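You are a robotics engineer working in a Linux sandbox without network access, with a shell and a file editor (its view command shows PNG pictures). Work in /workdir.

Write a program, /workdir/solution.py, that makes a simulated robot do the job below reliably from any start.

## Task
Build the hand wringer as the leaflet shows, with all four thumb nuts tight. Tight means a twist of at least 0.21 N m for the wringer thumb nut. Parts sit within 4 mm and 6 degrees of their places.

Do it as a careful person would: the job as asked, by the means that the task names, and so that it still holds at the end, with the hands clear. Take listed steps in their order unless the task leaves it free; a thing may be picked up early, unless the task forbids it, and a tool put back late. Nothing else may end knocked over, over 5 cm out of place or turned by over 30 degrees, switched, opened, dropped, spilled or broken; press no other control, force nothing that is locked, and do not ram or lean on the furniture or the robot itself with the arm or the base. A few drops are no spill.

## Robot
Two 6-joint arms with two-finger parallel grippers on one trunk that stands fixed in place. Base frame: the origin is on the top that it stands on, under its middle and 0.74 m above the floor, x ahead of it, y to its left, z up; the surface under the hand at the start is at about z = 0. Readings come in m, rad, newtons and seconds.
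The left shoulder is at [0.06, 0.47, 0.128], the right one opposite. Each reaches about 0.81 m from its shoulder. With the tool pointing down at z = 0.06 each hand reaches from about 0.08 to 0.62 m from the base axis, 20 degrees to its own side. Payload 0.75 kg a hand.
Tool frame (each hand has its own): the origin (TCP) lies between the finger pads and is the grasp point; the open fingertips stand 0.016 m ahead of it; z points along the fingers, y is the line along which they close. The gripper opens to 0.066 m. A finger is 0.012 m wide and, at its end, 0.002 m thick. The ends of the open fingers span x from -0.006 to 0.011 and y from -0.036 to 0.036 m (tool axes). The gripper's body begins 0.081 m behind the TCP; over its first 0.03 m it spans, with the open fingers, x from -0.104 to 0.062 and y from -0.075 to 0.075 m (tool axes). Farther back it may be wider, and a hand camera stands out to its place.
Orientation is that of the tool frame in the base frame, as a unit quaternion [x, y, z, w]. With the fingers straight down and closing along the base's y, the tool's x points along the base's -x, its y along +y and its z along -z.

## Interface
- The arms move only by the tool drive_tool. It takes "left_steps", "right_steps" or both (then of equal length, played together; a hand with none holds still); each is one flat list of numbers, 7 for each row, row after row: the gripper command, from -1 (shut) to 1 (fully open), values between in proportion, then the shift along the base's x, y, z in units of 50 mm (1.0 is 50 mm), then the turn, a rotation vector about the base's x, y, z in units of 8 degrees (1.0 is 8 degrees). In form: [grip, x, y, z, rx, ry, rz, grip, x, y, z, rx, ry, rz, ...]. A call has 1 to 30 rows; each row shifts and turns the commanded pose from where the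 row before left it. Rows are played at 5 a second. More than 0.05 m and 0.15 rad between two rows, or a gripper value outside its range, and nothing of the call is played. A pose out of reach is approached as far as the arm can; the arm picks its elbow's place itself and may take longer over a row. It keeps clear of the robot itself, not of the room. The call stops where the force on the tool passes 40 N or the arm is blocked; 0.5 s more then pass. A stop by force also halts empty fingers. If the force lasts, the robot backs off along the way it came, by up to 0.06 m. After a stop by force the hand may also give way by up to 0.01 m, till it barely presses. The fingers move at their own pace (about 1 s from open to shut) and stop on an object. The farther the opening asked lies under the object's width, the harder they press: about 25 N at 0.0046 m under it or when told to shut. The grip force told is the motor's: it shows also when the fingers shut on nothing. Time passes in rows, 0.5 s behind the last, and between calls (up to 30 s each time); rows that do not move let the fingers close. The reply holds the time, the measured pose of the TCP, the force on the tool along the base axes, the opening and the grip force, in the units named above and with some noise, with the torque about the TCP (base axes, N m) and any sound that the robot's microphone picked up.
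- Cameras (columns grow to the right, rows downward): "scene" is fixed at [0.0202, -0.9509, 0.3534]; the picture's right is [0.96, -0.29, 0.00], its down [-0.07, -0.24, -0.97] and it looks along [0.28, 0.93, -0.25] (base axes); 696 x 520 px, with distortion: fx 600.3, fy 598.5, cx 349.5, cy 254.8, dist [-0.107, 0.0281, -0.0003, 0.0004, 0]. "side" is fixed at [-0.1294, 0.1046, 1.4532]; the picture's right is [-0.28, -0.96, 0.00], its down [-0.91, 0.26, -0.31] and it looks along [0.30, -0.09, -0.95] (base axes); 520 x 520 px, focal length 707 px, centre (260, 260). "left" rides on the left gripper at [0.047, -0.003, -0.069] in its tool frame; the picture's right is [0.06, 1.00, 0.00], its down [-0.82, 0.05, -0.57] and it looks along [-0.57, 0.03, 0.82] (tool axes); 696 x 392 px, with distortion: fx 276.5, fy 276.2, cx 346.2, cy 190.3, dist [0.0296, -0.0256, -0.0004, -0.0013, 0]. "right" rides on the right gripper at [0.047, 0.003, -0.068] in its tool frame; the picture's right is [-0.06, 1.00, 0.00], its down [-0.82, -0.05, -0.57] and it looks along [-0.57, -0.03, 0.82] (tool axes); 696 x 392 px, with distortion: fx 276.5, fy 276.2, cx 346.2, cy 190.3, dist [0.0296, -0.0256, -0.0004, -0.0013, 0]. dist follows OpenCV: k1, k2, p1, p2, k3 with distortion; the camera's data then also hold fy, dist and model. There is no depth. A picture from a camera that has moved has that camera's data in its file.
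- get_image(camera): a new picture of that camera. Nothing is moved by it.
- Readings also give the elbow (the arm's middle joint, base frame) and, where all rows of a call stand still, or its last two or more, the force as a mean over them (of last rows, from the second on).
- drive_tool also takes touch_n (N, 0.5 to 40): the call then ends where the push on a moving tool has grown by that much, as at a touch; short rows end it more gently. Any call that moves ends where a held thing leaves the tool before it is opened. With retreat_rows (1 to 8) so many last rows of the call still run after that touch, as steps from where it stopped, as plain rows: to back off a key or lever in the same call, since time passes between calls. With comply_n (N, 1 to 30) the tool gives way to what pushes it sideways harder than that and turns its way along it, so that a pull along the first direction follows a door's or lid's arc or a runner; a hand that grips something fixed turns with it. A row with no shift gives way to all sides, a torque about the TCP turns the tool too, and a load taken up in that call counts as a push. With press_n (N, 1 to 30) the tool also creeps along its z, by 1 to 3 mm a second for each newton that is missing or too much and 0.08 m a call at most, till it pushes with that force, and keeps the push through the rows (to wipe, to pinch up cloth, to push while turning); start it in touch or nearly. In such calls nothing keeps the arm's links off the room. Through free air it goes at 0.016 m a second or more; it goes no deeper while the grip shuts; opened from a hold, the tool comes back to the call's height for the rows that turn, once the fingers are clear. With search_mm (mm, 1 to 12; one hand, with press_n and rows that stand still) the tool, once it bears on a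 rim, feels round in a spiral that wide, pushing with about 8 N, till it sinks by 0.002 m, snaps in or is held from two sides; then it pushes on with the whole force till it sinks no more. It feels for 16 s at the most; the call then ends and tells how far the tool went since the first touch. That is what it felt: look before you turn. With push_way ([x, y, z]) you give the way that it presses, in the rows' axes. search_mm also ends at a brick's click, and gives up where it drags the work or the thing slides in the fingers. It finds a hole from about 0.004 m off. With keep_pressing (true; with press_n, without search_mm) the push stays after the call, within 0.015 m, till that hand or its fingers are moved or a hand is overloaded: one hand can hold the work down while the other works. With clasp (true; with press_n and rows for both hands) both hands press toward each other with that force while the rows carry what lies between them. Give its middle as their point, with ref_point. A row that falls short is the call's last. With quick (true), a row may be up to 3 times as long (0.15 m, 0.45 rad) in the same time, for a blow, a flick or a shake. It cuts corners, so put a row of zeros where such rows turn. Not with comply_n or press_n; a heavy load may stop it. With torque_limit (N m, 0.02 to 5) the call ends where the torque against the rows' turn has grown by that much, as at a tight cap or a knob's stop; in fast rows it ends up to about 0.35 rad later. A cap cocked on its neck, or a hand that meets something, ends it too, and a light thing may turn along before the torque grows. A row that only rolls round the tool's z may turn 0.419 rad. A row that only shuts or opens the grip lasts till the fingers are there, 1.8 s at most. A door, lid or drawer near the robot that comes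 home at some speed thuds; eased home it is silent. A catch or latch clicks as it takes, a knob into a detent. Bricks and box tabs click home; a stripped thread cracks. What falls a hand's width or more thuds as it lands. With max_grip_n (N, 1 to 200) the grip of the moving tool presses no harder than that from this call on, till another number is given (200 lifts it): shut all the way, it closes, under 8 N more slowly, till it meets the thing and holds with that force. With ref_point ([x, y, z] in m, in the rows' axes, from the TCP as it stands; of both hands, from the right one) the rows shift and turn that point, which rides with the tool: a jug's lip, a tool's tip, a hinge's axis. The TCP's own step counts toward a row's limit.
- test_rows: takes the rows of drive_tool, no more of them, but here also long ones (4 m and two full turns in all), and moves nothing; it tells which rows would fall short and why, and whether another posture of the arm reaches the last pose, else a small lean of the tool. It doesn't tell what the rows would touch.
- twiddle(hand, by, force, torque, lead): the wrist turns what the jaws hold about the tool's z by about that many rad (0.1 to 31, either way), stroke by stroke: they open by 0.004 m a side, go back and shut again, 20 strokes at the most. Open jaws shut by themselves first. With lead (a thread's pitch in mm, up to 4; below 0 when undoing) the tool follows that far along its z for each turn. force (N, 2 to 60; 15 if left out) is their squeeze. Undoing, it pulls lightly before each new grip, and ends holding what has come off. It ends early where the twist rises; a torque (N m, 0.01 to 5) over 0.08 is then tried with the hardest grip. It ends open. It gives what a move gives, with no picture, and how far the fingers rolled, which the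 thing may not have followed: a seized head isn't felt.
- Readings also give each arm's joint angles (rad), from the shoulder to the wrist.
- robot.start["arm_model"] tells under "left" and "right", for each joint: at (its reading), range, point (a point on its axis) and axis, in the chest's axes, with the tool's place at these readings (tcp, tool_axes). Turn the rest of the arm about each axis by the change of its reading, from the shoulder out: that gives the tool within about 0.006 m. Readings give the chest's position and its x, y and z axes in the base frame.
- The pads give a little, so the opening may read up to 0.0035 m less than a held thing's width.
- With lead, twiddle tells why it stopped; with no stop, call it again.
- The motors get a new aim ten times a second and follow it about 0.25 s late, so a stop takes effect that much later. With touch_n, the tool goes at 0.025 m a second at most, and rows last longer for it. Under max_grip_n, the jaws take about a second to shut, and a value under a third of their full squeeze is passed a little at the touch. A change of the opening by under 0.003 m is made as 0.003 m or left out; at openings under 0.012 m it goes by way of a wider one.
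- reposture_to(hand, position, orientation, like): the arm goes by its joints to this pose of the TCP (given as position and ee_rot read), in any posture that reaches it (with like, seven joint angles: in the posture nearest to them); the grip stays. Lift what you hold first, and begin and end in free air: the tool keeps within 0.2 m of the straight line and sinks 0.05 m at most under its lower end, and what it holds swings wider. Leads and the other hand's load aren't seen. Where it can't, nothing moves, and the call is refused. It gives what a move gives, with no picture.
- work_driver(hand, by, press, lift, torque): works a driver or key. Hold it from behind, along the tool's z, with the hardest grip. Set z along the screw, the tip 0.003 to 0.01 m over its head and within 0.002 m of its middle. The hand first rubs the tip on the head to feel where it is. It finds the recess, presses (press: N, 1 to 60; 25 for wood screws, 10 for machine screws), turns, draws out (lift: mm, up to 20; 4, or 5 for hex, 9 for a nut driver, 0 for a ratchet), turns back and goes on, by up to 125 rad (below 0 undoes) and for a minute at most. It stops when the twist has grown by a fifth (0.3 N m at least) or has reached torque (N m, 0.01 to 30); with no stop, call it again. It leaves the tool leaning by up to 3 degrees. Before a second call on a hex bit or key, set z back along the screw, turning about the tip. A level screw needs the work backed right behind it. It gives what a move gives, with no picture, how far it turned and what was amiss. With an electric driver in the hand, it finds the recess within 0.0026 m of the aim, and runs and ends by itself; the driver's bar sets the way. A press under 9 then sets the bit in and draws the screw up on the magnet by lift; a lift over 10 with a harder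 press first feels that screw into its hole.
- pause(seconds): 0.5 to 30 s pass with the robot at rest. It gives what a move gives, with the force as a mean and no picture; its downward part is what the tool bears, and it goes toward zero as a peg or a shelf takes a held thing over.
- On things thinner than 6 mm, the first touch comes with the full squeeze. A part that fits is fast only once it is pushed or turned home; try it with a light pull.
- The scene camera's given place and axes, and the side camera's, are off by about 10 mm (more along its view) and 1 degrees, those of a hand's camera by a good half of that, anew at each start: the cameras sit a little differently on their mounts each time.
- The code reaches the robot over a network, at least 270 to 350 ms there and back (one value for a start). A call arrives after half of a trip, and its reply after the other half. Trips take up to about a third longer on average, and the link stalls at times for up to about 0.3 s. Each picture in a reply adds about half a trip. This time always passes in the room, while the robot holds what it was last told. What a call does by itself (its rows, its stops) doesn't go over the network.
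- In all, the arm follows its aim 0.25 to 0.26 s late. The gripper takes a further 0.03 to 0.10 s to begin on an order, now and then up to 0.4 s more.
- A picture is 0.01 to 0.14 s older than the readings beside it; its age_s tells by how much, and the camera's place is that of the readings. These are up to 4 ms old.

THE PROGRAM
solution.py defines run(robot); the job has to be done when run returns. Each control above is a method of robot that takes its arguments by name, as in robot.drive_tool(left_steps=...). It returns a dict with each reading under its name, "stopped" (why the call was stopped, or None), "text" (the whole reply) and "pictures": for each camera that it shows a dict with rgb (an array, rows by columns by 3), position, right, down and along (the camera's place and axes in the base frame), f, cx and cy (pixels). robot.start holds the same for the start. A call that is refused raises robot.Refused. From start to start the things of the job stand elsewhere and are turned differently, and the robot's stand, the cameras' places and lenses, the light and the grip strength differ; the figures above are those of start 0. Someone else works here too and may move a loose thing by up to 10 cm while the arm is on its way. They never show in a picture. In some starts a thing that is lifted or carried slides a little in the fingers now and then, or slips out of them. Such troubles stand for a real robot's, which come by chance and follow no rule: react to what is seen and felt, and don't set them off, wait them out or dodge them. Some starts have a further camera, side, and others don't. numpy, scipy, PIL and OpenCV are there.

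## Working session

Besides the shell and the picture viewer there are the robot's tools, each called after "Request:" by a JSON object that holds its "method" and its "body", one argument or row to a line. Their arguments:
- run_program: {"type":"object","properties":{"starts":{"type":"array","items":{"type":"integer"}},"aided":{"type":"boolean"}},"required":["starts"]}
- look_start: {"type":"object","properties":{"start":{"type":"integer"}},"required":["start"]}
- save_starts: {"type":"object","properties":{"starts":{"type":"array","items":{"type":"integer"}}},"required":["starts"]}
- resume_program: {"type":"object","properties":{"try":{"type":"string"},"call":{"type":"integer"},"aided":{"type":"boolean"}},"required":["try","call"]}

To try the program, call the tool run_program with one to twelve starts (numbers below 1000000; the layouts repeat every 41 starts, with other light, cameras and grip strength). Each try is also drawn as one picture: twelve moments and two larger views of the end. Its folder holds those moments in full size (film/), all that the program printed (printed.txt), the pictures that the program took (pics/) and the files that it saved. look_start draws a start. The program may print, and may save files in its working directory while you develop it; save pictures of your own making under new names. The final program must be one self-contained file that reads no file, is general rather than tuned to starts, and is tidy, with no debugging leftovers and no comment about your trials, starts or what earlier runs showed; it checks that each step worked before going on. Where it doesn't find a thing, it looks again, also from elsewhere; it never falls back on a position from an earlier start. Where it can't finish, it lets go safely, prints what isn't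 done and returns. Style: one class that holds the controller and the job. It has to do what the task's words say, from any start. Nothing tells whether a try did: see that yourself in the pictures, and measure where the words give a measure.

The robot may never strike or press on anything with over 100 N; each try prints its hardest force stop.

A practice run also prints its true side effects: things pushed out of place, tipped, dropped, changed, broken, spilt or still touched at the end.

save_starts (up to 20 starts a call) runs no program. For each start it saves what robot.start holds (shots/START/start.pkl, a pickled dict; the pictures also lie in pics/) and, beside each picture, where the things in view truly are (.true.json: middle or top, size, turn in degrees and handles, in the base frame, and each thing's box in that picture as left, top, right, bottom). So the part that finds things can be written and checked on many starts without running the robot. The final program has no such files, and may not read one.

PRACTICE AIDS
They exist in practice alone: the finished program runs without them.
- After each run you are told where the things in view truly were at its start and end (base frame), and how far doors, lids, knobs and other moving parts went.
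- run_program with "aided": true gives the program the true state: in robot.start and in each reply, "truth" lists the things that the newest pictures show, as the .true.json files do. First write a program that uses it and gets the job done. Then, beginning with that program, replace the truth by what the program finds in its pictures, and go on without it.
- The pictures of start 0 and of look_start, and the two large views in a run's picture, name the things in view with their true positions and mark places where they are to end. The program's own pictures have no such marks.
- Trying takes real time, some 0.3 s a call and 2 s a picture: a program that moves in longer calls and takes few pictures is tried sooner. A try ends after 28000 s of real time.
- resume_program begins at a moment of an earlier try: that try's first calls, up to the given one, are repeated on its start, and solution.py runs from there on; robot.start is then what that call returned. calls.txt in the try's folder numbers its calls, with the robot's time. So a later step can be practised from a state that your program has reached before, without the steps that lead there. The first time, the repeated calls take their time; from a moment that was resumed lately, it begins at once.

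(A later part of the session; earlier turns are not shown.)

```bash
cd /workdir && ls && wc -l src/*.py && cat solution.py && cat build.sh
```

```text
__pycache__
bench.pkl
bench.py
build.sh
cache
crop.py
dev.py
ed.py
kin.py
lg.py
lt.py
lx.py
mkbench.py
models.py
nutx.py
old
p1.py
pics
runs
sheet.py
shots
solution.py
src
src_015
src_017
st1.py
start0
t10.py
t11.py
t12.py
t13.py
t14.py
t20.py
t21.py
t22.py
t9.py
tile.py
tmp_a.py
tr.py
truth.py
u1.py
u10.py
u11.py
u12.py
u13.py
u2.py
u3.py
u4.py
u5.py
u6.py
u7.py
u8.py
u9.py
v
v1.py
v2.py
vis.py
    87 src/a_geom.py
   139 src/b_shape.py
   167 src/c_pic.py
    70 src/d_arm.py
    42 src/e_fingers.py
    69 src/f_calib.py
    62 src/g_search.py
   147 src/h_parts.py
   102 src/i_room.py
   196 src/j_plan.py
   205 src/k_find.py
   753 src/y_job.py
  2039 total
import sys; sys.path.insert(0,'/workdir')
from dev import *
def run(robot):
    try:
        w=Dev(robot); n=start_no(robot); w.until=2700 if n in (9,14,2) else 2100
        if n not in (9,14,2): w.tighten_nuts=lambda: w.save('nuts')
        w.build(); w.save('end')
    except Exception: log(traceback.format_exc())
#!/bin/bash
cd /workdir && cat src/[a-y]_*.py > ${1:-solution.py}
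```

```bash
cd /workdir && cat src/y_job.py
```

```text
# ---------------------------------------------------------------- the job

FRICTION = np.array([5, 2, 7, 2.3, 2, 4.5]) * 1e-3
LOAD_FRICTION = np.array([0, 1.7, 0, 0, 0, 0]) * 1e-3
SAG = np.array([0, 3, 3, 12, 12, 0]) * 1e-3
FREE_PACE, CARRY_PACE, NEAR_PACE, TOUCH_PACE = 36 * MM, 24 * MM, 10 * MM, 3 * MM
SURVEY_SPOTS = [(-0.14, 0.29), (0.02, 0.29), (-0.2, 0.08), (-0.14, 0.42), (-0.24, -0.08), (-0.1, -0.12), (0.03, -0.25), (-0.11, -0.28),
                (-0.25, -0.25), (-0.2, -0.42), (-0.06, -0.45), (0.07, -0.42)]
SEARCH_ORDER = (DRIVE_ROLLER, PRESSURE_ROLLER, YOKE, PAN, BUFFER, NUT, SHORT_BLOCK, TALL_BLOCK)
RELAY_COST, LEAST_SUPPORT = 2.5, 0.25
AIM_OFFSETS = np.array([(0, 0, 0), (1, 1, 0), (-1, -1, 0), (1, -1, 0), (-1, 1, 0)]) * 1.4 * MM
FREE_RUN, LAST_RUN = 28.0, 18.0
SNUG_TORQUE, TIGHT_TORQUE, FIRM_TORQUE = 0.2, 0.22, 0.33


class Replay:
    def __init__(self, source):
        self.source, self.seen = source, []

    def __iter__(self):
        yield from list(self.seen)
        for each in self.source:
            self.seen.append(each)
            yield each


class Setback(Exception):
    """A step did not work out and has to be done again."""


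class Stopped(Setback):
    """A move ended before its goal."""


class Twisted(Stopped):
    """A turn ended because the torque against it had grown as far as allowed."""


class OutOfReach(Setback):
    """There is no grasp that takes a part nearer to its place."""


class Wringer:
    def __init__(self, robot):
        self.robot = robot
        self.arms = [make_arm(robot.start, hand) for hand in ('left', 'right')]
        self.station, self.base, self.parts, self.last_seen = None, None, [], {}
        self.may_have_shifted = False
        self.read(robot.start)
        for arm in self.arms:
            arm.window = make_view(robot.start['pictures'][arm.hand])
            arm.window.stated, arm.window.reading = arm.window.pose, arm.read
            arm.stated = inverse(arm.read) @ arm.window.stated
            self.set_mount(arm, arm.stated.copy())
            arm.errors, arm.drag, arm.held, arm.opening = np.zeros(18), np.zeros(6), None, FULL_OPENING
            arm.mat = np.array([0.1, 0.2, 5.0])
            arm.command, arm.is_unsure = self.command_for(arm, arm.joints), True
            arm.home = joints_for(arm, frame((0.26, 0.43 * arm.side, 0.3), np.diag([-1.0, 1, -1])))[0]

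    # ------------------------------------------------------------ driving the arms

    def read(self, reply):
        for arm in self.arms:
            arm.read = frame(arm.bias + reply[arm.hand + '_position'], Rotation.from_quat(reply[arm.hand + '_ee_rot']).as_matrix())
            arm.joints, arm.width = joints_for(arm, arm.read)[0], reply[arm.hand + '_width']
        return reply

    @staticmethod
    def command_for(arm, joints):
        """The pose to command so that the soft joints come to rest at these angles, given the way they last moved."""
        torques = gravity_torques(arm, joints, arm.held.part.kind.mass if arm.held else 0)
        return linkage(arm, joints + arm.drag * (FRICTION + LOAD_FRICTION * abs(torques)) - SAG * torques).tool

    def drive(self, arm, rows, **options):
        grip = 2 * min(arm.opening / FULL_OPENING, 1) - 1
        steps = [float(value) for row in rows for value in (grip, *row[:3] / 0.05, *np.degrees(row[3:]) / 8)]
        try:
            return self.read(self.robot.drive_tool(**{arm.hand + '_steps': steps}, **options))
        except self.robot.Refused as refusal:
            return {'stopped': f'refused ({refusal})'}

    def follow(self, arm, path, trust=0.5, opening=None, **options):
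        """Drives along joint angles, a row each, after bringing the fingers to an opening if one is given.

        What is then missing corrects the belief about the commanded pose, by the share trust."""
        rows, aims, before = [], [], arm.joints
        if opening is not None:
            arm.opening, rows, aims = opening, [np.zeros(6)], [arm.command]
        for joints in path:
            arm.drag, before = np.clip(arm.drag + (joints - before) / 0.002, -1, 1), joints
            aim = self.command_for(arm, joints)
            step = step_between(arm.command, aim)
            count = int(max(np.linalg.norm(step[:3]) / 0.048, np.linalg.norm(step[3:]) / 0.148)) + 1
            rows += [step / count] * count
            aims += [nudged(arm.command, step * (k + 1) / count) for k in range(count)]
            arm.command = aim
        rows, aims = rows + [np.zeros(6)], aims + [arm.command]
        for first in range(0, len(rows), 30):
            stop = self.drive(arm, rows[first:first + 30], **options)['stopped']
            if not stop and gap_between(arm.read, aims[first:first + 30][-1])[0] > 0.045:
                stop = 'it fell short of its way'
            if stop and 'torque grew' in stop:
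                arm.command, arm.is_unsure = arm.read, True
                raise Twisted(stop)
            if stop:
                arm.command, arm.is_unsure = self.command_for(arm, arm.joints), True
                self.may_have_shifted = True
                raise Stopped(f'the {arm.hand} arm was stopped: {stop}')
        if trust:
            missing = step_between(arm.command, self.command_for(arm, arm.joints))
            arm.command, arm.is_unsure = nudged(arm.command, missing * (1 if arm.is_unsure else trust)), False

    def tool(self, arm):
        return true_tool(arm, arm.joints)

    def glide(self, arm, poses, pace=NEAR_PACE, trust=0.5, **options):
        """Moves the tool along straight lines through one or more poses."""
        corners = [self.tool(arm), *np.reshape(poses, (-1, 4, 4))]
        path, spare = readings_for(arm, np.concatenate([line_between(a, b, pace) for a, b in zip(corners, corners[1:])]))
        if spare.min() < -0.15 or abs(np.diff(np.r_[[arm.joints], path], axis=0)).max() > 0.8:
            raise Setback(f'a straight way is out of the {arm.hand} arm\'s reach')
        self.follow(arm, path, trust, **options)

    def settle(self, arm, pose, run_up, tolerance=0.5 * MM):
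        """Brings the tool exactly to a pose: by the same short run of all joints, till friction is allowed for."""
        target = readings_for(arm, pose)[0]
        run = target - readings_for(arm, shifted(pose, run_up))[0]
        start = target - np.where(run < 0, -1, 1) * np.maximum(abs(run), 0.007)
        for _ in range(4):
            self.follow(arm, [*joint_line(arm, arm.joints, start, NEAR_PACE), start,
                              *joint_line(arm, start, target, 5 * MM)], trust=0.9)
            missing = step_between(self.tool(arm), pose)
            if np.linalg.norm(missing[:2]) < tolerance and np.linalg.norm(missing[2:] * (1, 0.2, 0.2, 0.2)) < 2 * MM:
                break

    def things(self, *left_out):
        """All that is known to stand on the table."""
        things = [Record(shape=ROBOT_FEET, pose=frame())]
        if self.station is None:
            return things + [Record(shape=UNSEEN_CLUTTER, pose=frame())]
        things += [Record(shape=STATION, pose=self.base), Record(shape=FIXTURES, pose=self.station),
                   Record(shape=LEAFLET, pose=self.station @ LEAFLET_POSE)]
        left_out += tuple(arm.held.part for arm in self.arms if arm.held)
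        return things + [each for each in self.parts if all(each is not other for other in left_out)]

    def room(self, *extra):
        """What the hands have to keep clear of."""
        return make_room([*self.things(), Record(shape=WALLS, pose=frame()), *extra],
                         frame() if self.station is None else self.station)

    def other(self, arm):
        return self.arms[arm is self.arms[0]]

    def travel(self, arm, goals):
        """Moves through free air to the first of some sets of joint angles that there is a way to."""
        room = self.room(*arm_bodies(self.other(arm), self.other(arm).joints))
        for margin, goal in product((AMPLE, 6 * MM), goals):
            route = find_route(room, arm, hand_bodies(max(arm.width, arm.opening), arm.held), arm.joints, goal, margin)
            if route is not None:
                path = [arm.joints] + [joints for start, end in zip([arm.joints] + route, route)
                                       for joints in joint_line(arm, start, end, CARRY_PACE if arm.held else FREE_PACE)]
                easing = [path[-1] + share * (path[-2:][0] - path[-1]) for share in (0.45, 0.15, 0)]
                return self.follow(arm, path[1:-1] + easing)
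        raise Setback(f'there is no free way for the {arm.hand} arm')

    def travel_to(self, arm, pose):
        self.travel(arm, [readings_for(arm, pose)[0]])

    def make_way_for(self, arm):
        other = self.other(arm)
        if abs(other.joints - other.home)[:3].max() > 0.1:
            self.travel(other, [other.home])

    def set_opening(self, arm, opening, **options):
        arm.opening = opening
        self.drive(arm, [np.zeros(6)] * 2, **options)

    # ------------------------------------------------------------ looking

    def snap(self, arm):
        view = make_view(self.robot.get_image(camera=arm.hand)['pictures'][arm.hand])
        view.arm, view.stated, view.reading, view.width = arm, view.pose, arm.read, arm.width
        arm.joints = self.located(view).joints
        return view

    @staticmethod
    def located(view):
        """The view, with its camera where the arm's calibration puts it and without the fingers."""
        view.joints = joints_for(view.arm, view.stated @ inverse(view.arm.stated))[0]
        tool = true_tool(view.arm, view.joints)
        view.pose = tool @ camera_mount(view.arm, view.arm.errors)
        mask_fingers(view, tool, view.width)
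        return view

    @staticmethod
    def set_mount(arm, mount):
        """Notes where the camera sits on the tool, and with that its window between the open fingers."""
        arm.mount = arm.window.pose = mount
        mask_fingers(arm.window, frame(), FULL_OPENING)

    def look_at(self, arm, points, distance, direction=-Z):
        room, bodies = self.room(), hand_bodies(FULL_OPENING)
        self.travel(arm, islice((joints for joints in viewpoints(arm, points, distance, np.array(direction, float))
                                 if clearance(room, bodies, true_tool(arm, joints)) >= AMPLE), 3))
        if arm.opening < FULL_OPENING:
            self.set_opening(arm, FULL_OPENING)
        return self.snap(arm)

    def find_station(self):
        arm = self.arms[1]
        self.make_way_for(arm)
        for x, y in product((0.4, 0.28), (0, -0.15, 0.15)):
            view = self.look_at(arm, patch_around((x, y, 0.05), 0.12), 0.36, (0, 0.5, -1))
            pose, score = search_station(view, frame((x, y, MAT_TOP)), 0.2)
            if score > 0.6:
                return pose
        raise Setback('the base of the wringer is nowhere to be seen')

    def calibrate_hands(self):
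        """Finds the station, and from it how the hands and their cameras truly lie."""
        station, views = self.find_station(), []
        for arm in self.arms[::-1]:
            self.make_way_for(arm)
            own = [self.look_at(arm, carry(station, STATION.corners), distance, (ahead, -across * arm.side, -1))
                   for distance, ahead, across in ((0.28, 0, 0.4), (0.28, 0.7, 0.2), (0.42, 0.7, 1.1), (0.4, -0.1, 1.3),
                                                   (0.26, 0, 0.9))]
            arm.stated[:3, 3], arm.bias = find_bias([arm.window, *own])
            self.set_mount(arm, find_camera_mount(own, arm.stated, FULL_OPENING))
            views += own
        fits = [fit_station(view, search_station(self.located(view), station, 0.04)[0]) for view in views]
        for _ in range(3):
            best = {arm.hand: max(fit.support for view, fit in zip(views, fits) if view.arm is arm) for arm in self.arms}
            sightings = [make_sighting(view.arm, view, fit) for view, fit in zip(views, fits)
                         if fit.support > 0.85 * best[view.arm.hand]]
            station = calibrate(self.arms, sightings, station)
            fits = [fit_station(self.located(view), station) for view in views]
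        self.station = self.base = station
        for arm in self.arms:
            arm.mat = mat_tints([view for view in views if view.arm is arm], station)
        self.last_seen = {kind.name: carry(station, kind.usual) for kind in LEAFLET_ORDER if kind.usual}

    def locate_base(self):
        """Looks whether the wringer's base, which stands loose on the mat, has been shifted with all that is on it."""
        arm = max(self.arms, key=lambda each: abs(each.joints - each.home)[:3].max())
        self.make_way_for(arm)
        view = self.look_at(arm, carry(self.base, STATION.corners), 0.3, (0.5, -0.4 * arm.side, -1))
        stayed = fit_pose(view, STATION, self.base, firmness(2, 0.25), self.fitted(), 5)
        moved = fit_station(view, search_station(view, self.base, 0.04)[0], self.fitted())
        level = frame((*moved.pose[:2, 3], MAT_TOP), yawed(heading(moved.pose[:, 0])))
        moved = fit_pose(view, STATION, level, firmness((8, 8, 1), (0.2, 0.2, 3)), self.fitted(), 8)
        level = frame((*moved.pose[:2, 3], MAT_TOP), yawed(heading(moved.pose[:, 0])))
        shift, turned = gap_between(self.base, level)
        if moved.support > stayed.support - 0.02 and (shift > 2.5 * MM or turned > 1):
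            for part in self.fitted():
                part.pose = level @ inverse(self.base) @ part.pose
            self.base = level

    # ------------------------------------------------------------ keeping track of the loose parts

    def loose(self, kind):
        return [part for part in self.parts if part.kind is kind and not part.is_fitted]

    def fitted(self):
        return [part for part in self.parts if part.is_fitted]

    def missing(self, kind):
        return len(kind.places) - sum(part.kind is kind for part in self.parts)

    def forget(self, part):
        self.parts = [each for each in self.parts if each is not part]
        self.last_seen[part.kind.name] = grounded(self.station, part.shape, part.pose)[:3, 3]

    def examine(self, view, part, reach):
        """Finds a loose part again within reach of where it was; forgets it if it is not there."""
        things = self.things(part)
        covers = covers_of(view, things, part.pose, radius_of(part.shape))
        fit = fit_lying(view, part.kind, self.station, part.pose, covers, 8)
        if reach or fit.rating < SURE:
            rival = search_part(view, part.kind, self.station, part.pose[:3, 3], reach or 0.01, things)
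            is_other = any(overlap(part.shape, rival.pose, each.pose) for each in self.loose(part.kind) if each is not part)
            fit = rival if rival.rating > fit.rating + 0.04 and not is_other else fit
        if fit.rating < DOUBTFUL - 0.05:
            self.forget(part)
            return False
        part.pose = aligned(part.kind, fit.pose, part.pose)
        return True
< truncated lines 287-462 >
...')
        self.travel_to(arm, self.tool_for(arm, shifted(target, way[0])))
        if arm.held.part.kind.ledge:
            self.bring(arm, shifted(target, way))
        self.settle(arm, self.tool_for(arm, shifted(target, way[-1])), 12 * MM * Z)
        return target

    def seat(self, arm, place, way):
        """Lowers the held part into its place, and starts afresh where it catches or does not sit right."""
        held, part = arm.held, arm.held.part
        for reach in (3.5 * MM, 5 * MM, 6 * MM):
            target = self.line_up(arm, place, way)
            try:
                is_down = self.tip_in(arm, target, reach) if part.kind.ledge else self.slip_on(arm, target, way[-1][2])
            except Setback as setback:
                self.note(setback)
                is_down = False
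            if is_down:
                tool, width = self.tool(arm), arm.width
                self.let_go(arm, way)
                part.pose, part.is_fitted = place, True
                if self.is_in_place(arm, part):
                    return
                part.is_fitted = False
                self.travel_to(arm, shifted(tool, way[0]))
                self.glide(arm, shifted(tool, np.r_[way, [0 * Z]]), 5 * MM, trust=0)
                self.set_opening(arm, 0, max_grip_n=part.kind.squeeze)
                arm.held = held
                if arm.width < width - 3 * MM:
                    self.forget(self.let_go(arm, way))
                    raise Setback(f'the {part.kind.name} has not stayed in its place')
            self.bring(arm, shifted(target, way[::-1]), 7 * MM)
        self.may_have_shifted = True
        raise Setback(f'the {part.kind.name} does not go into its place')

    def is_in_place(self, arm, part):
        """Looks whether a part that has been let go sits where it belongs."""
        view = self.look_closely(part, arm) if part.kind.is_large else self.snap(arm)
        view.pose = self.base @ inverse(self.base_in(view)) @ view.pose
        covers = [Record(shape=STATION, pose=self.base)] + [each for each in self.fitted() if each is not part]
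        fit = fit_pose(view, part.shape, part.pose, firmness((2, 2, 1.5), 1), covers, 5)
        is_seen = fit.support > (0.33 if part.kind.is_large else 0.5)
        return fit.share < 0.15 or is_seen and gap_between(fit.pose, part.pose)[0] < 3.8 * MM

    def heights(self, arm, pose):
        """How far the corners of the held part lie above where a pose would have them."""
        held, now = arm.held, self.tool(arm) @ arm.held.pose
        return (carry(now, held.shape.corners) - carry(aligned(held.part.kind, pose, now), held.shape.corners))[:, 2]

    def feel_about(self, arm, pose):
        """Rubs the held part round in a small spiral, so that its bores find the rods."""
        angles = np.arange(1, 25) * np.pi / 4
        spiral = np.c_[np.cos(angles), np.sin(angles), 0 * angles] * np.linspace(1, 3.5, 24)[:, None] * MM
        self.follow(arm, readings_for(arm, shifted(self.tool_for(arm, pose), np.r_[spiral, [0 * Z]]))[0], trust=0)

    def tip_in(self, arm, target, reach):
        """Gets a part between the pedestals: one end first, which is slid home against its side, then the other."""
        def ways(side):
            steps = [(1, 7, 3), (1, 0, 3), (-1, -0.5, 3), (-0.85, -5, 0), (0, -7, 0)]
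            return self.tool_for(arm, np.array([nudged(target, np.r_[0, side * y * reach, ledge + z * MM, np.radians(side * slant), 0, 0])
                                                for y, z, slant in steps]))

        room, bodies, ledge = self.room(), hand_bodies(arm.width), arm.held.part.kind.ledge
        self.glide(arm, max(ways(1), ways(-1), key=lambda tools: min(clearance(room, bodies, each) for each in tools)), 2 * MM, trust=0)
        for level in np.linspace(ledge - 7 * MM, -1.5 * MM, int(ledge / 0.03) + 2)[1:]:
            self.bring(arm, shifted(target, level * Z), 5 * MM, trust=0)
            self.check_grip(arm)
            if self.heights(arm, shifted(target, max(level, 0) * Z)).max() > 5.5 * MM + ledge / 12:
                return False
        return True

    def enter(self, arm, over):
        """Gets the rods under the held part into its bores, if need be by trying a little to each side."""
        for offset in AIM_OFFSETS:
            inside = shifted(over, offset - 16 * MM * Z)
            self.bring(arm, np.array([shifted(over, offset), inside])[int(not offset.any()):], TOUCH_PACE, trust=0)
            if self.heights(arm, inside).mean() > 5.5 * MM and arm.held.part.kind is not BUFFER:
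                self.feel_about(arm, inside)
            if self.heights(arm, inside).mean() < 6 * MM:
                self.check_grip(arm)
                if self.heights(arm, inside).max() < 7 * MM:
                    return True
        return False

    def slip_on(self, arm, target, height):
        """Lowers the held part over the rods in stages and presses it down; tells whether it has got there."""
        if not self.enter(arm, shifted(target, height * Z)):
            return False
        for level in np.linspace(height - 16 * MM, -3 * MM, int(height / 0.026) + 2)[1:]:
            stage = shifted(target, level * Z)
            self.bring(arm, stage, 5 * MM, trust=0)
            if self.heights(arm, stage).mean() > 6 * MM:
                self.feel_about(arm, stage)
            if self.heights(arm, stage).mean() > 9 * MM:
                return False
        self.check_grip(arm)
        return self.heights(arm, target).mean() < 3.5 * MM

    def transfer(self, parts, goals):
        """Moves one of some parts toward a goal; tells whether it is then in its place."""
        plan = self.choose(parts, goals)
        if plan.cost == np.inf:
            raise OutOfReach(f'no hand can get at a {parts[0].kind.name}')
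        self.pick(plan)
        return self.deliver(plan.arm, goals)

    def advance(self, parts, goals):
        """The same, or else something that makes it possible next time."""
        try:
            return self.transfer(parts, goals)
        except OutOfReach as setback:
            self.note(setback)
            self.make_room_for(min(parts, key=lambda part: part.leeway))

    def places_aside(self, part):
        """The goals for a part that is in the way: poses on the open mat from which it can get to its place."""
        return Replay(islice(self.goals_for(part.kind, part.kind.places[-1]), 1, None))

    def make_room_for(self, part):
        """Looks again at a part that no hand can get at; moves a neighbour away, or else allows tighter grasps."""
        if self.examine(self.look_closely(part), part, 0.02):
            gaps = [(distance_to(each.shape, carry(inverse(each.pose) @ part.pose, part.shape.corners)).min(), index)
                    for index, each in enumerate(self.parts) if not each.is_fitted and each is not part]
            neighbours = [self.parts[index] for gap, index in sorted(gaps) if gap < 0.07]
            part.leeway = min(part.leeway + 1.5 * MM, 4.5 * MM)
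            for each in neighbours:
                if self.picking_cost(each) < np.inf:
                    return self.transfer([each], self.places_aside(each))

    def picking_cost(self, part, *extra):
        return min(picking_cost(arm, self.room(*extra), part) for arm in self.arms)

    def clear_the_wheel(self):
        """Moves away those parts that no hand could get at once the drive roller's wheel hangs over them."""
        wheel = Record(shape=DRIVE_ROLLER.shape, pose=self.base @ DRIVE_ROLLER.places[0])
        for _ in range(6):
            self.attempt(self.survey, LEAFLET_ORDER)
            near = [part for part in self.parts if gap_between(part.pose, shifted(wheel.pose, -0.13 * Y))[0] < 0.13]
            shut_in = [part for part in near if not part.is_fitted and self.picking_cost(part, wheel) > 1.8]
            if not shut_in:
                return
            part = min(shut_in, key=self.picking_cost)
            self.attempt(self.advance, [part], self.places_aside(part))

    def install(self, kind, place):
        """Gets a part of this kind into a place, by way of the mat where one move will not do."""
        def step():
            self.survey([kind])
            if not self.loose(kind):
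                raise Setback(f'there is no {kind.name} to be seen')
            return self.advance(self.loose(kind), Replay(self.goals_for(kind, place)))

        if not any(self.attempt(step) for _ in range(12)):
            raise Setback(f'the {kind.name} could not be fitted')

    def attempt(self, action, *arguments):
        """Does something; after a setback the hands are freed and it gives None."""
        try:
            self.recover()
            return action(*arguments)
        except (Setback, ArithmeticError, ValueError) as setback:
            self.note(setback)

    def note(self, setback):
        print(setback)

    def recover(self):
        """Frees the hands after a setback: what one still holds is put back, and what it has lost is looked for afresh."""
        for arm in self.arms:
            if arm.held:
                self.set_opening(arm, 0)
                if arm.width < 1 * MM:
                    self.forget(self.let_go(arm))
                    continue
                pose = shifted(arm.held.taken_at, 2 * MM * Z)
                if gap_between(self.tool(arm), pose)[0] > LIFT:
                    self.travel_to(arm, shifted(pose, LIFT * Z))
                self.glide(arm, pose, 5 * MM, trust=0)
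                self.leave(arm)
        if self.may_have_shifted and self.base is not None:
            self.may_have_shifted = False
            self.locate_base()

    # ------------------------------------------------------------ the thumb nuts

    @contextmanager
    def fingers_round(self, nut, level):
        """Keeps open fingers round a nut as if it were at a level; gives the arm and the joint angles of its stroke."""
        arm = self.arms[int(nut.pose[1, 3] < self.base[1, 3])]
        tools = turning_stroke(arm, make_room(self.things(nut), self.station), frame((*nut.pose[:2, 3], MAT_TOP + level * MM)))
        if len(tools) < 3:
            raise Setback('there is no room to turn a thumb nut')
        self.make_way_for(arm)
        arm.opening = NUT_OPENING
        self.travel_to(arm, shifted(tools[len(tools) // 2], LIFT * Z))
        tools = self.base_in(self.snap(arm)) @ inverse(self.base) @ tools
        self.follow(arm, readings_for(arm, shifted(tools[len(tools) // 2::-1], LIFT * Z))[0])
        self.settle(arm, shifted(tools[0], 22 * MM * Z), 12 * MM * Z, 1 * MM)
        try:
            self.glide(arm, tools[0], 4 * MM, trust=0)
            yield arm, readings_for(arm, tools)[0]
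        finally:
            self.set_opening(arm, NUT_OPENING)
            self.glide(arm, shifted(self.tool(arm), LIFT * Z))

    def wind(self, arm, stroke, torque, slowness=1):
        """Turns a nut through one stroke and goes back with open fingers, unless the twist grows to a torque; tells if it did."""
        path = np.concatenate([np.linspace(a, b, slowness + 1)[1:] for a, b in zip(stroke, stroke[1:])])
        try:
            self.follow(arm, path, trust=0, opening=0, torque_limit=torque, max_grip_n=200)
            is_stopped = False
        except Twisted:
            self.follow(arm, [stroke[np.linalg.norm(stroke - arm.joints, axis=1).argmin()]], trust=0)
            is_stopped = True
        if not 23 * MM < arm.width < 30 * MM:
            raise Setback('the fingers did not close on a thumb nut as they should')
        if not is_stopped:
            self.follow(arm, stroke[::-1], opening=NUT_OPENING)
        return is_stopped

    def spin_down(self, nut):
        """Runs a nut most of its way down with the fingertips, which pass over the yoke's bar and so have long strokes."""
        with self.fingers_round(nut, NUT_ABOVE_BAR) as (arm, stroke):
            while nut.turned < FREE_RUN and not self.wind(arm, stroke, SNUG_TORQUE):
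                nut.turned += STROKE_STEP * (len(stroke) - 1)

    def tighten(self, nut):
        """Turns a nut with a deep grip till the twist stops the hand. It is tight if that comes at once at the next visit.

        That visit begins with a firmer pull, in which weak fingers slip."""
        with self.fingers_round(nut, NUT_TIGHT) as (arm, stroke):
            count = int(LAST_RUN / (STROKE_STEP * (len(stroke) - 1)))
            pulls = [(FIRM_TORQUE, 2), (TIGHT_TORQUE, 2)] * nut.is_snug + [(SNUG_TORQUE, 1)] * count
            stopped_in = next((index for index, pull in enumerate(pulls) if self.wind(arm, stroke, *pull)), np.inf)
        nut.pose = frame((*nut.pose[:2, 3], MAT_TOP + NUT_TIGHT * MM))
        nut.is_tight = nut.is_snug and stopped_in < 2 and self.is_in_place(arm, nut)
        nut.is_snug = True

    def tighten_nuts(self):
        """Runs all four nuts down, then goes round them till each has shown that it is tight."""
        nuts = [part for part in self.fitted() if part.kind is NUT]
        for nut in nuts:
            nut.turned, nut.is_snug = 0, False
            for _ in range(2):
                if nut.turned < FREE_RUN / 2:
                    self.attempt(self.spin_down, nut)
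        for _ in range(5):
            nuts.reverse()
            for nut in nuts:
                if not nut.is_tight:
                    self.attempt(self.tighten, nut)

    # ------------------------------------------------------------ the whole job

    def assemble(self):
        """Puts all parts into their places, in the leaflet's order."""
        for _ in range(3):
            if self.station is None:
                self.attempt(self.calibrate_hands)
        if self.station is None:
            raise Setback('the hands could not find their bearings')
        self.attempt(self.survey, LEAFLET_ORDER)
        for kind in LEAFLET_ORDER:
            if kind is DRIVE_ROLLER:
                self.clear_the_wheel()
            for place in kind.places:
                self.install(kind, place)

    def stand_clear(self, arm):
        self.travel(arm, [arm.home])
        return True

    def report(self):
        undone = [f'{kind.name}: {len(kind.places) - count} not fitted' for kind in LEAFLET_ORDER
                  if (count := sum(part.kind is kind for part in self.fitted())) < len(kind.places)]
        if (count := sum(part.is_tight for part in self.parts)) < len(NUT.places):
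            undone.append(f'{NUT.name}: {len(NUT.places) - count} not shown to be tight')
        print('Not done: ' + '; '.join(undone) if undone else 'The wringer is built and its four thumb nuts are tight.')

    def build(self):
        try:
            self.assemble()
            self.tighten_nuts()
        except Setback as setback:
            self.note(setback)
        for arm in sorted(self.arms, key=lambda each: -abs(each.joints - each.home)[:3].max()):
            any(self.attempt(self.stand_clear, arm) for _ in range(3))
        self.report()


def run(robot):
    Wringer(robot).build()
```

```bash
cd /workdir && sed -n 285,465p src/y_job.py
```

```text
        part.pose = aligned(part.kind, fit.pose, part.pose)
        return True

    def confirm(self, view, part):
        """Whether a view that shows only some of a large part bears out its pose."""
        covers = covers_of(view, self.things(part), part.pose, radius_of(part.shape))
        fit = fit_pose(view, part.shape, part.pose, firmness(1.5, 0.5), covers, 8)
        return fit.support > LEAST_SUPPORT + 0.08 and gap_between(fit.pose, part.pose)[0] < 4 * MM

    def check_parts(self, view, besides=None):
        """Brings up to date those loose parts that a view shows well."""
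        for part in self.parts:
            distance = np.linalg.norm(part.pose[:3, 3] - view.pose[:3, 3])
            if not part.is_fitted and part is not besides and distance < 0.3:
                covers = covers_of(view, self.things(part), part.pose, radius_of(part.shape))
                if visible_edges(view, part.shape, part.pose, covers).share > 0.9:
                    self.examine(view, part, 0)

    def survey(self, kinds):
        """Looks over the table, first where parts were last seen, till all parts of these kinds are known."""
        views = []
        for offset in ((0, 0), (-0.06, 0.07), (0.05, -0.06), (-0.06, -0.07)):
            spots = list(carry(self.station, [(x + offset[0], y + offset[1], 0.01) for x, y in SURVEY_SPOTS]))
            while spots:
                wanted = [kind for kind in SEARCH_ORDER if self.missing(kind) and any(kind is each for each in kinds)]
                if not wanted:
                    return
                near = self.last_seen.get(wanted[0].name, spots[0])
                spots.sort(key=lambda spot: np.linalg.norm(spot - near) + 0.3 * (spot[1] * near[1] < 0))
                batch, spots = spots[:4], spots[4:]
                for spot in sorted(batch, key=lambda spot: -spot[1]):
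                    arm = self.arms[int(spot[1] < self.station[1, 3])]
                    self.make_way_for(arm)
                    views = views[-7:] + [self.look_at(arm, patch_around(spot, 0.1), 0.29)]
                    if any(offset):
                        self.check_parts(views[-1])
                for kind in SEARCH_ORDER:
                    self.collect(views[-6:], kind)

    def collect(self, views, kind):
        """Adds the missing parts of a kind that the views show; a doubtful one gets a close look first."""
        if self.missing(kind):
            for fit in hunt(views, kind, self.station, self.things(), self.missing(kind), self.last_seen.get(kind.name)):
                part = Record(kind=kind, shape=kind.shape, pose=fit.pose, is_fitted=False, is_tight=False, leeway=0)
                self.parts.append(part)
                if fit.rating < SURE:
                    self.examine(self.look_closely(part), part, 0.015)

    def look_closely(self, part, arm=None):
        arm = arm or self.arms[int(part.pose[1, 3] < self.station[1, 3])]
        self.make_way_for(arm)
        return self.look_at(arm, carry(part.pose, part.shape.corners), 0.13 + radius_of(part.shape), (0.3, -0.2 * arm.side, -1))

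    # ------------------------------------------------------------ moving the parts

    def goals_for(self, kind, place):
        """The part's place, then poses on the mat that lead to it in one and in two more moves."""
        room = self.room()
        goal = make_goal(self.base @ place @ kind.symmetries, kind.way_in @ self.base[:3, :3].T, lean=50, is_final=True)
        for _ in range(4):
            if len(goal.poses):
                yield goal
                goal = relay_goal(self.arms, room, kind, self.station, goal)

    def choose(self, parts, goals):
        """The best way to bring one of some parts to the nearest goal that any of them can get to."""
        room, best = self.room(), Record(cost=np.inf)
        for moves, goal in enumerate(goals):
            for part, arm in product(parts, self.arms):
                plan = plan_transfer(arm, room, part, goal)
                plan.cost += RELAY_COST * moves
                best = min(best, plan, key=lambda each: each.cost)
            if best.cost < RELAY_COST * (moves + 2):
                break
        return best

    def pick(self, plan):
        arm, part, kind = plan.arm, plan.part, plan.part.kind
        self.make_way_for(arm)
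        before = part.pose
        if kind.is_large and not self.examine(self.look_closely(part, arm), part, 0.02):
            raise Setback(f'the {kind.name} is no longer where it was')
        arm.opening = min(plan.width + 2 * PICK_GAP, FULL_OPENING)
        self.travel_to(arm, backed_off(part.pose @ plan.grasp, PICK_BACK))
        view = self.snap(arm)
        if not (self.confirm(view, part) if kind.is_large else self.examine(view, part, 0.02)):
            raise Setback(f'the {kind.name} is no longer where it was')
        self.check_parts(view, part)
        tool, (shift, turned) = part.pose @ plan.grasp, gap_between(before, part.pose)
        if shift > 12 * MM or turned > 15 or crowding(self.room(), tool, arm.opening, [], PICK_BACK / 2, part.leeway + MM) == np.inf:
            raise Setback(f'the {kind.name} lies otherwise than it seemed')
        self.settle(arm, backed_off(tool, 12 * MM), -14 * MM * tool[:3, 2], 1 * MM)
        self.glide(arm, tool, 4 * MM, trust=0)
        self.grip(arm, part, inverse(plan.grasp), plan.width)
        self.glide(arm, shifted(self.tool(arm), LIFT * Z))
        self.check_grip(arm)

    def grip(self, arm, part, meant, width):
        """Shuts the fingers on a part. They centre it and square it up; otherwise it stays as it lay."""
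        self.set_opening(arm, 0, max_grip_n=part.kind.squeeze)
        lying = step_between(meant, inverse(self.tool(arm)) @ part.pose)
        arm.held = Record(part=part, shape=part.shape, pose=nudged(meant, lying * (1, 0, 1, 0, 1, 0)), taken_at=self.tool(arm))
        if not -5 * MM < arm.width - width < 3 * MM:
            raise Setback(f'the fingers did not close on the {part.kind.name} as they should')

    def check_grip(self, arm):
        """Measures how the part sits in the fingers; gives the view."""
        held, kind, view = arm.held, arm.held.part.kind, self.snap(arm)
        fit = fit_held(view, kind, self.tool(arm), held.pose, [Record(shape=STATION, pose=self.base)])
        if fit.support < LEAST_SUPPORT or arm.width < 1 * MM:
            raise Setback(f'the {kind.name} is not in the fingers as it should be')
        held.pose = aligned(kind, inverse(self.tool(arm)) @ fit.pose, held.pose)
        return view

    def deliver(self, arm, goals):
        """Brings the held part to the nearest goal that its grip allows; tells whether that was its place."""
        room, grasp = self.room(), Record(pose=inverse(arm.held.pose), width=arm.width + 2 * MM)
        best = (np.inf, None, None)
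        for moves, goal in enumerate(goals):
            cost, index = make_approach(arm, room, goal, [grasp], 2.5 * MM).best_with(0)
            best = min(best, (cost + RELAY_COST * moves, goal, goal.poses[index]), key=lambda each: each[0])
            if best[0] < RELAY_COST * (moves + 2):
                break
        cost, goal, target = best
        if cost == np.inf:
            raise Setback(f'the {arm.held.part.kind.name} cannot be put anywhere with this grip')
        if goal.is_final:
            self.seat(arm, target, goal.way)
        else:
            self.put_down(arm, target, goal.way)
        return goal.is_final

    def tool_for(self, arm, pose):
        return pose @ inverse(arm.held.pose)

    def let_go(self, arm, way=()):
        """Opens the fingers a little and draws the hand back, or out along a way; the part is noted where it was let go."""
        part, tool = arm.held.part, self.tool(arm)
        part.pose = tool @ arm.held.pose
        self.set_opening(arm, min(arm.width + 2 * PLACE_GAP + 2 * MM, FULL_OPENING), max_grip_n=200)
        arm.held = None
        self.glide(arm, [shifted(tool, offset) for offset in way[::-1]] or backed_off(tool, PLACE_BACK), 8 * MM)
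        return part

    def put_down(self, arm, target, way):
        self.travel_to(arm, self.tool_for(arm, shifted(target, way[0])))
        self.check_grip(arm)
        self.settle(arm, self.tool_for(arm, shifted(target, 7 * MM * Z)), 14 * MM * Z, 2 * MM)
        self.bring(arm, shifted(target, -1 * MM * Z), TOUCH_PACE, trust=0)
        self.leave(arm)

    def leave(self, arm):
        """Lets go of a loose part and looks how it lies; it is forgotten if it is not there."""
        part = self.let_go(arm)
        part.pose = grounded(self.station, part.shape, part.pose)
        self.examine(self.look_closely(part, arm) if part.kind.is_large else self.snap(arm), part, 0.015)

    def base_in(self, view, *covers):
        """The pose of the wringer's base as a view has it, which allows for what is left of that hand's errors."""
        return fit_pose(view, STATION, self.base, firmness(2, 0.25), self.fitted() + list(covers), 5).pose

    def take_aim(self, arm, hover):
        """Holds the part near a pose, where the camera sees past it; the base's pose as it is seen from there."""
        tool, room, bodies = self.tool_for(arm, hover), self.room(), hand_bodies(arm.width, arm.held)
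        poses = [pose for pose in sighting_poses(arm, tool, self.base, self.fitted(), hover[:3, 3] - 0.02 * Z)
                 if readings_for(arm, pose)[1] > 0 and clearance(room, bodies, pose) > 8 * MM]
        self.travel(arm, [readings_for(arm, pose)[0] for pose in poses[:3] + [tool]])
        view = self.check_grip(arm)
        return self.base_in(view, *placed_on(self.tool(arm), [arm.held]))

    def bring(self, arm, poses, pace=NEAR_PACE, trust=0.5):
        self.glide(arm, self.tool_for(arm, poses), pace, trust)

    def line_up(self, arm, place, way):
        """Brings the held part just over its place; gives that place as this hand finds it."""
        target = self.take_aim(arm, shifted(place, way[0])) @ inverse(self.base) @ place
        if readings_for(arm, self.tool_for(arm, shifted(target, np.r_[way, [0 * Z]])))[1].min() < -0.08:
            raise Setback(f'the {arm.held.part.kind.name} has shifted too far in the fingers')
        self.travel_to(arm, self.tool_for(arm, shifted(target, way[0])))
        if arm.held.part.kind.ledge:
            self.bring(arm, shifted(target, way))
```

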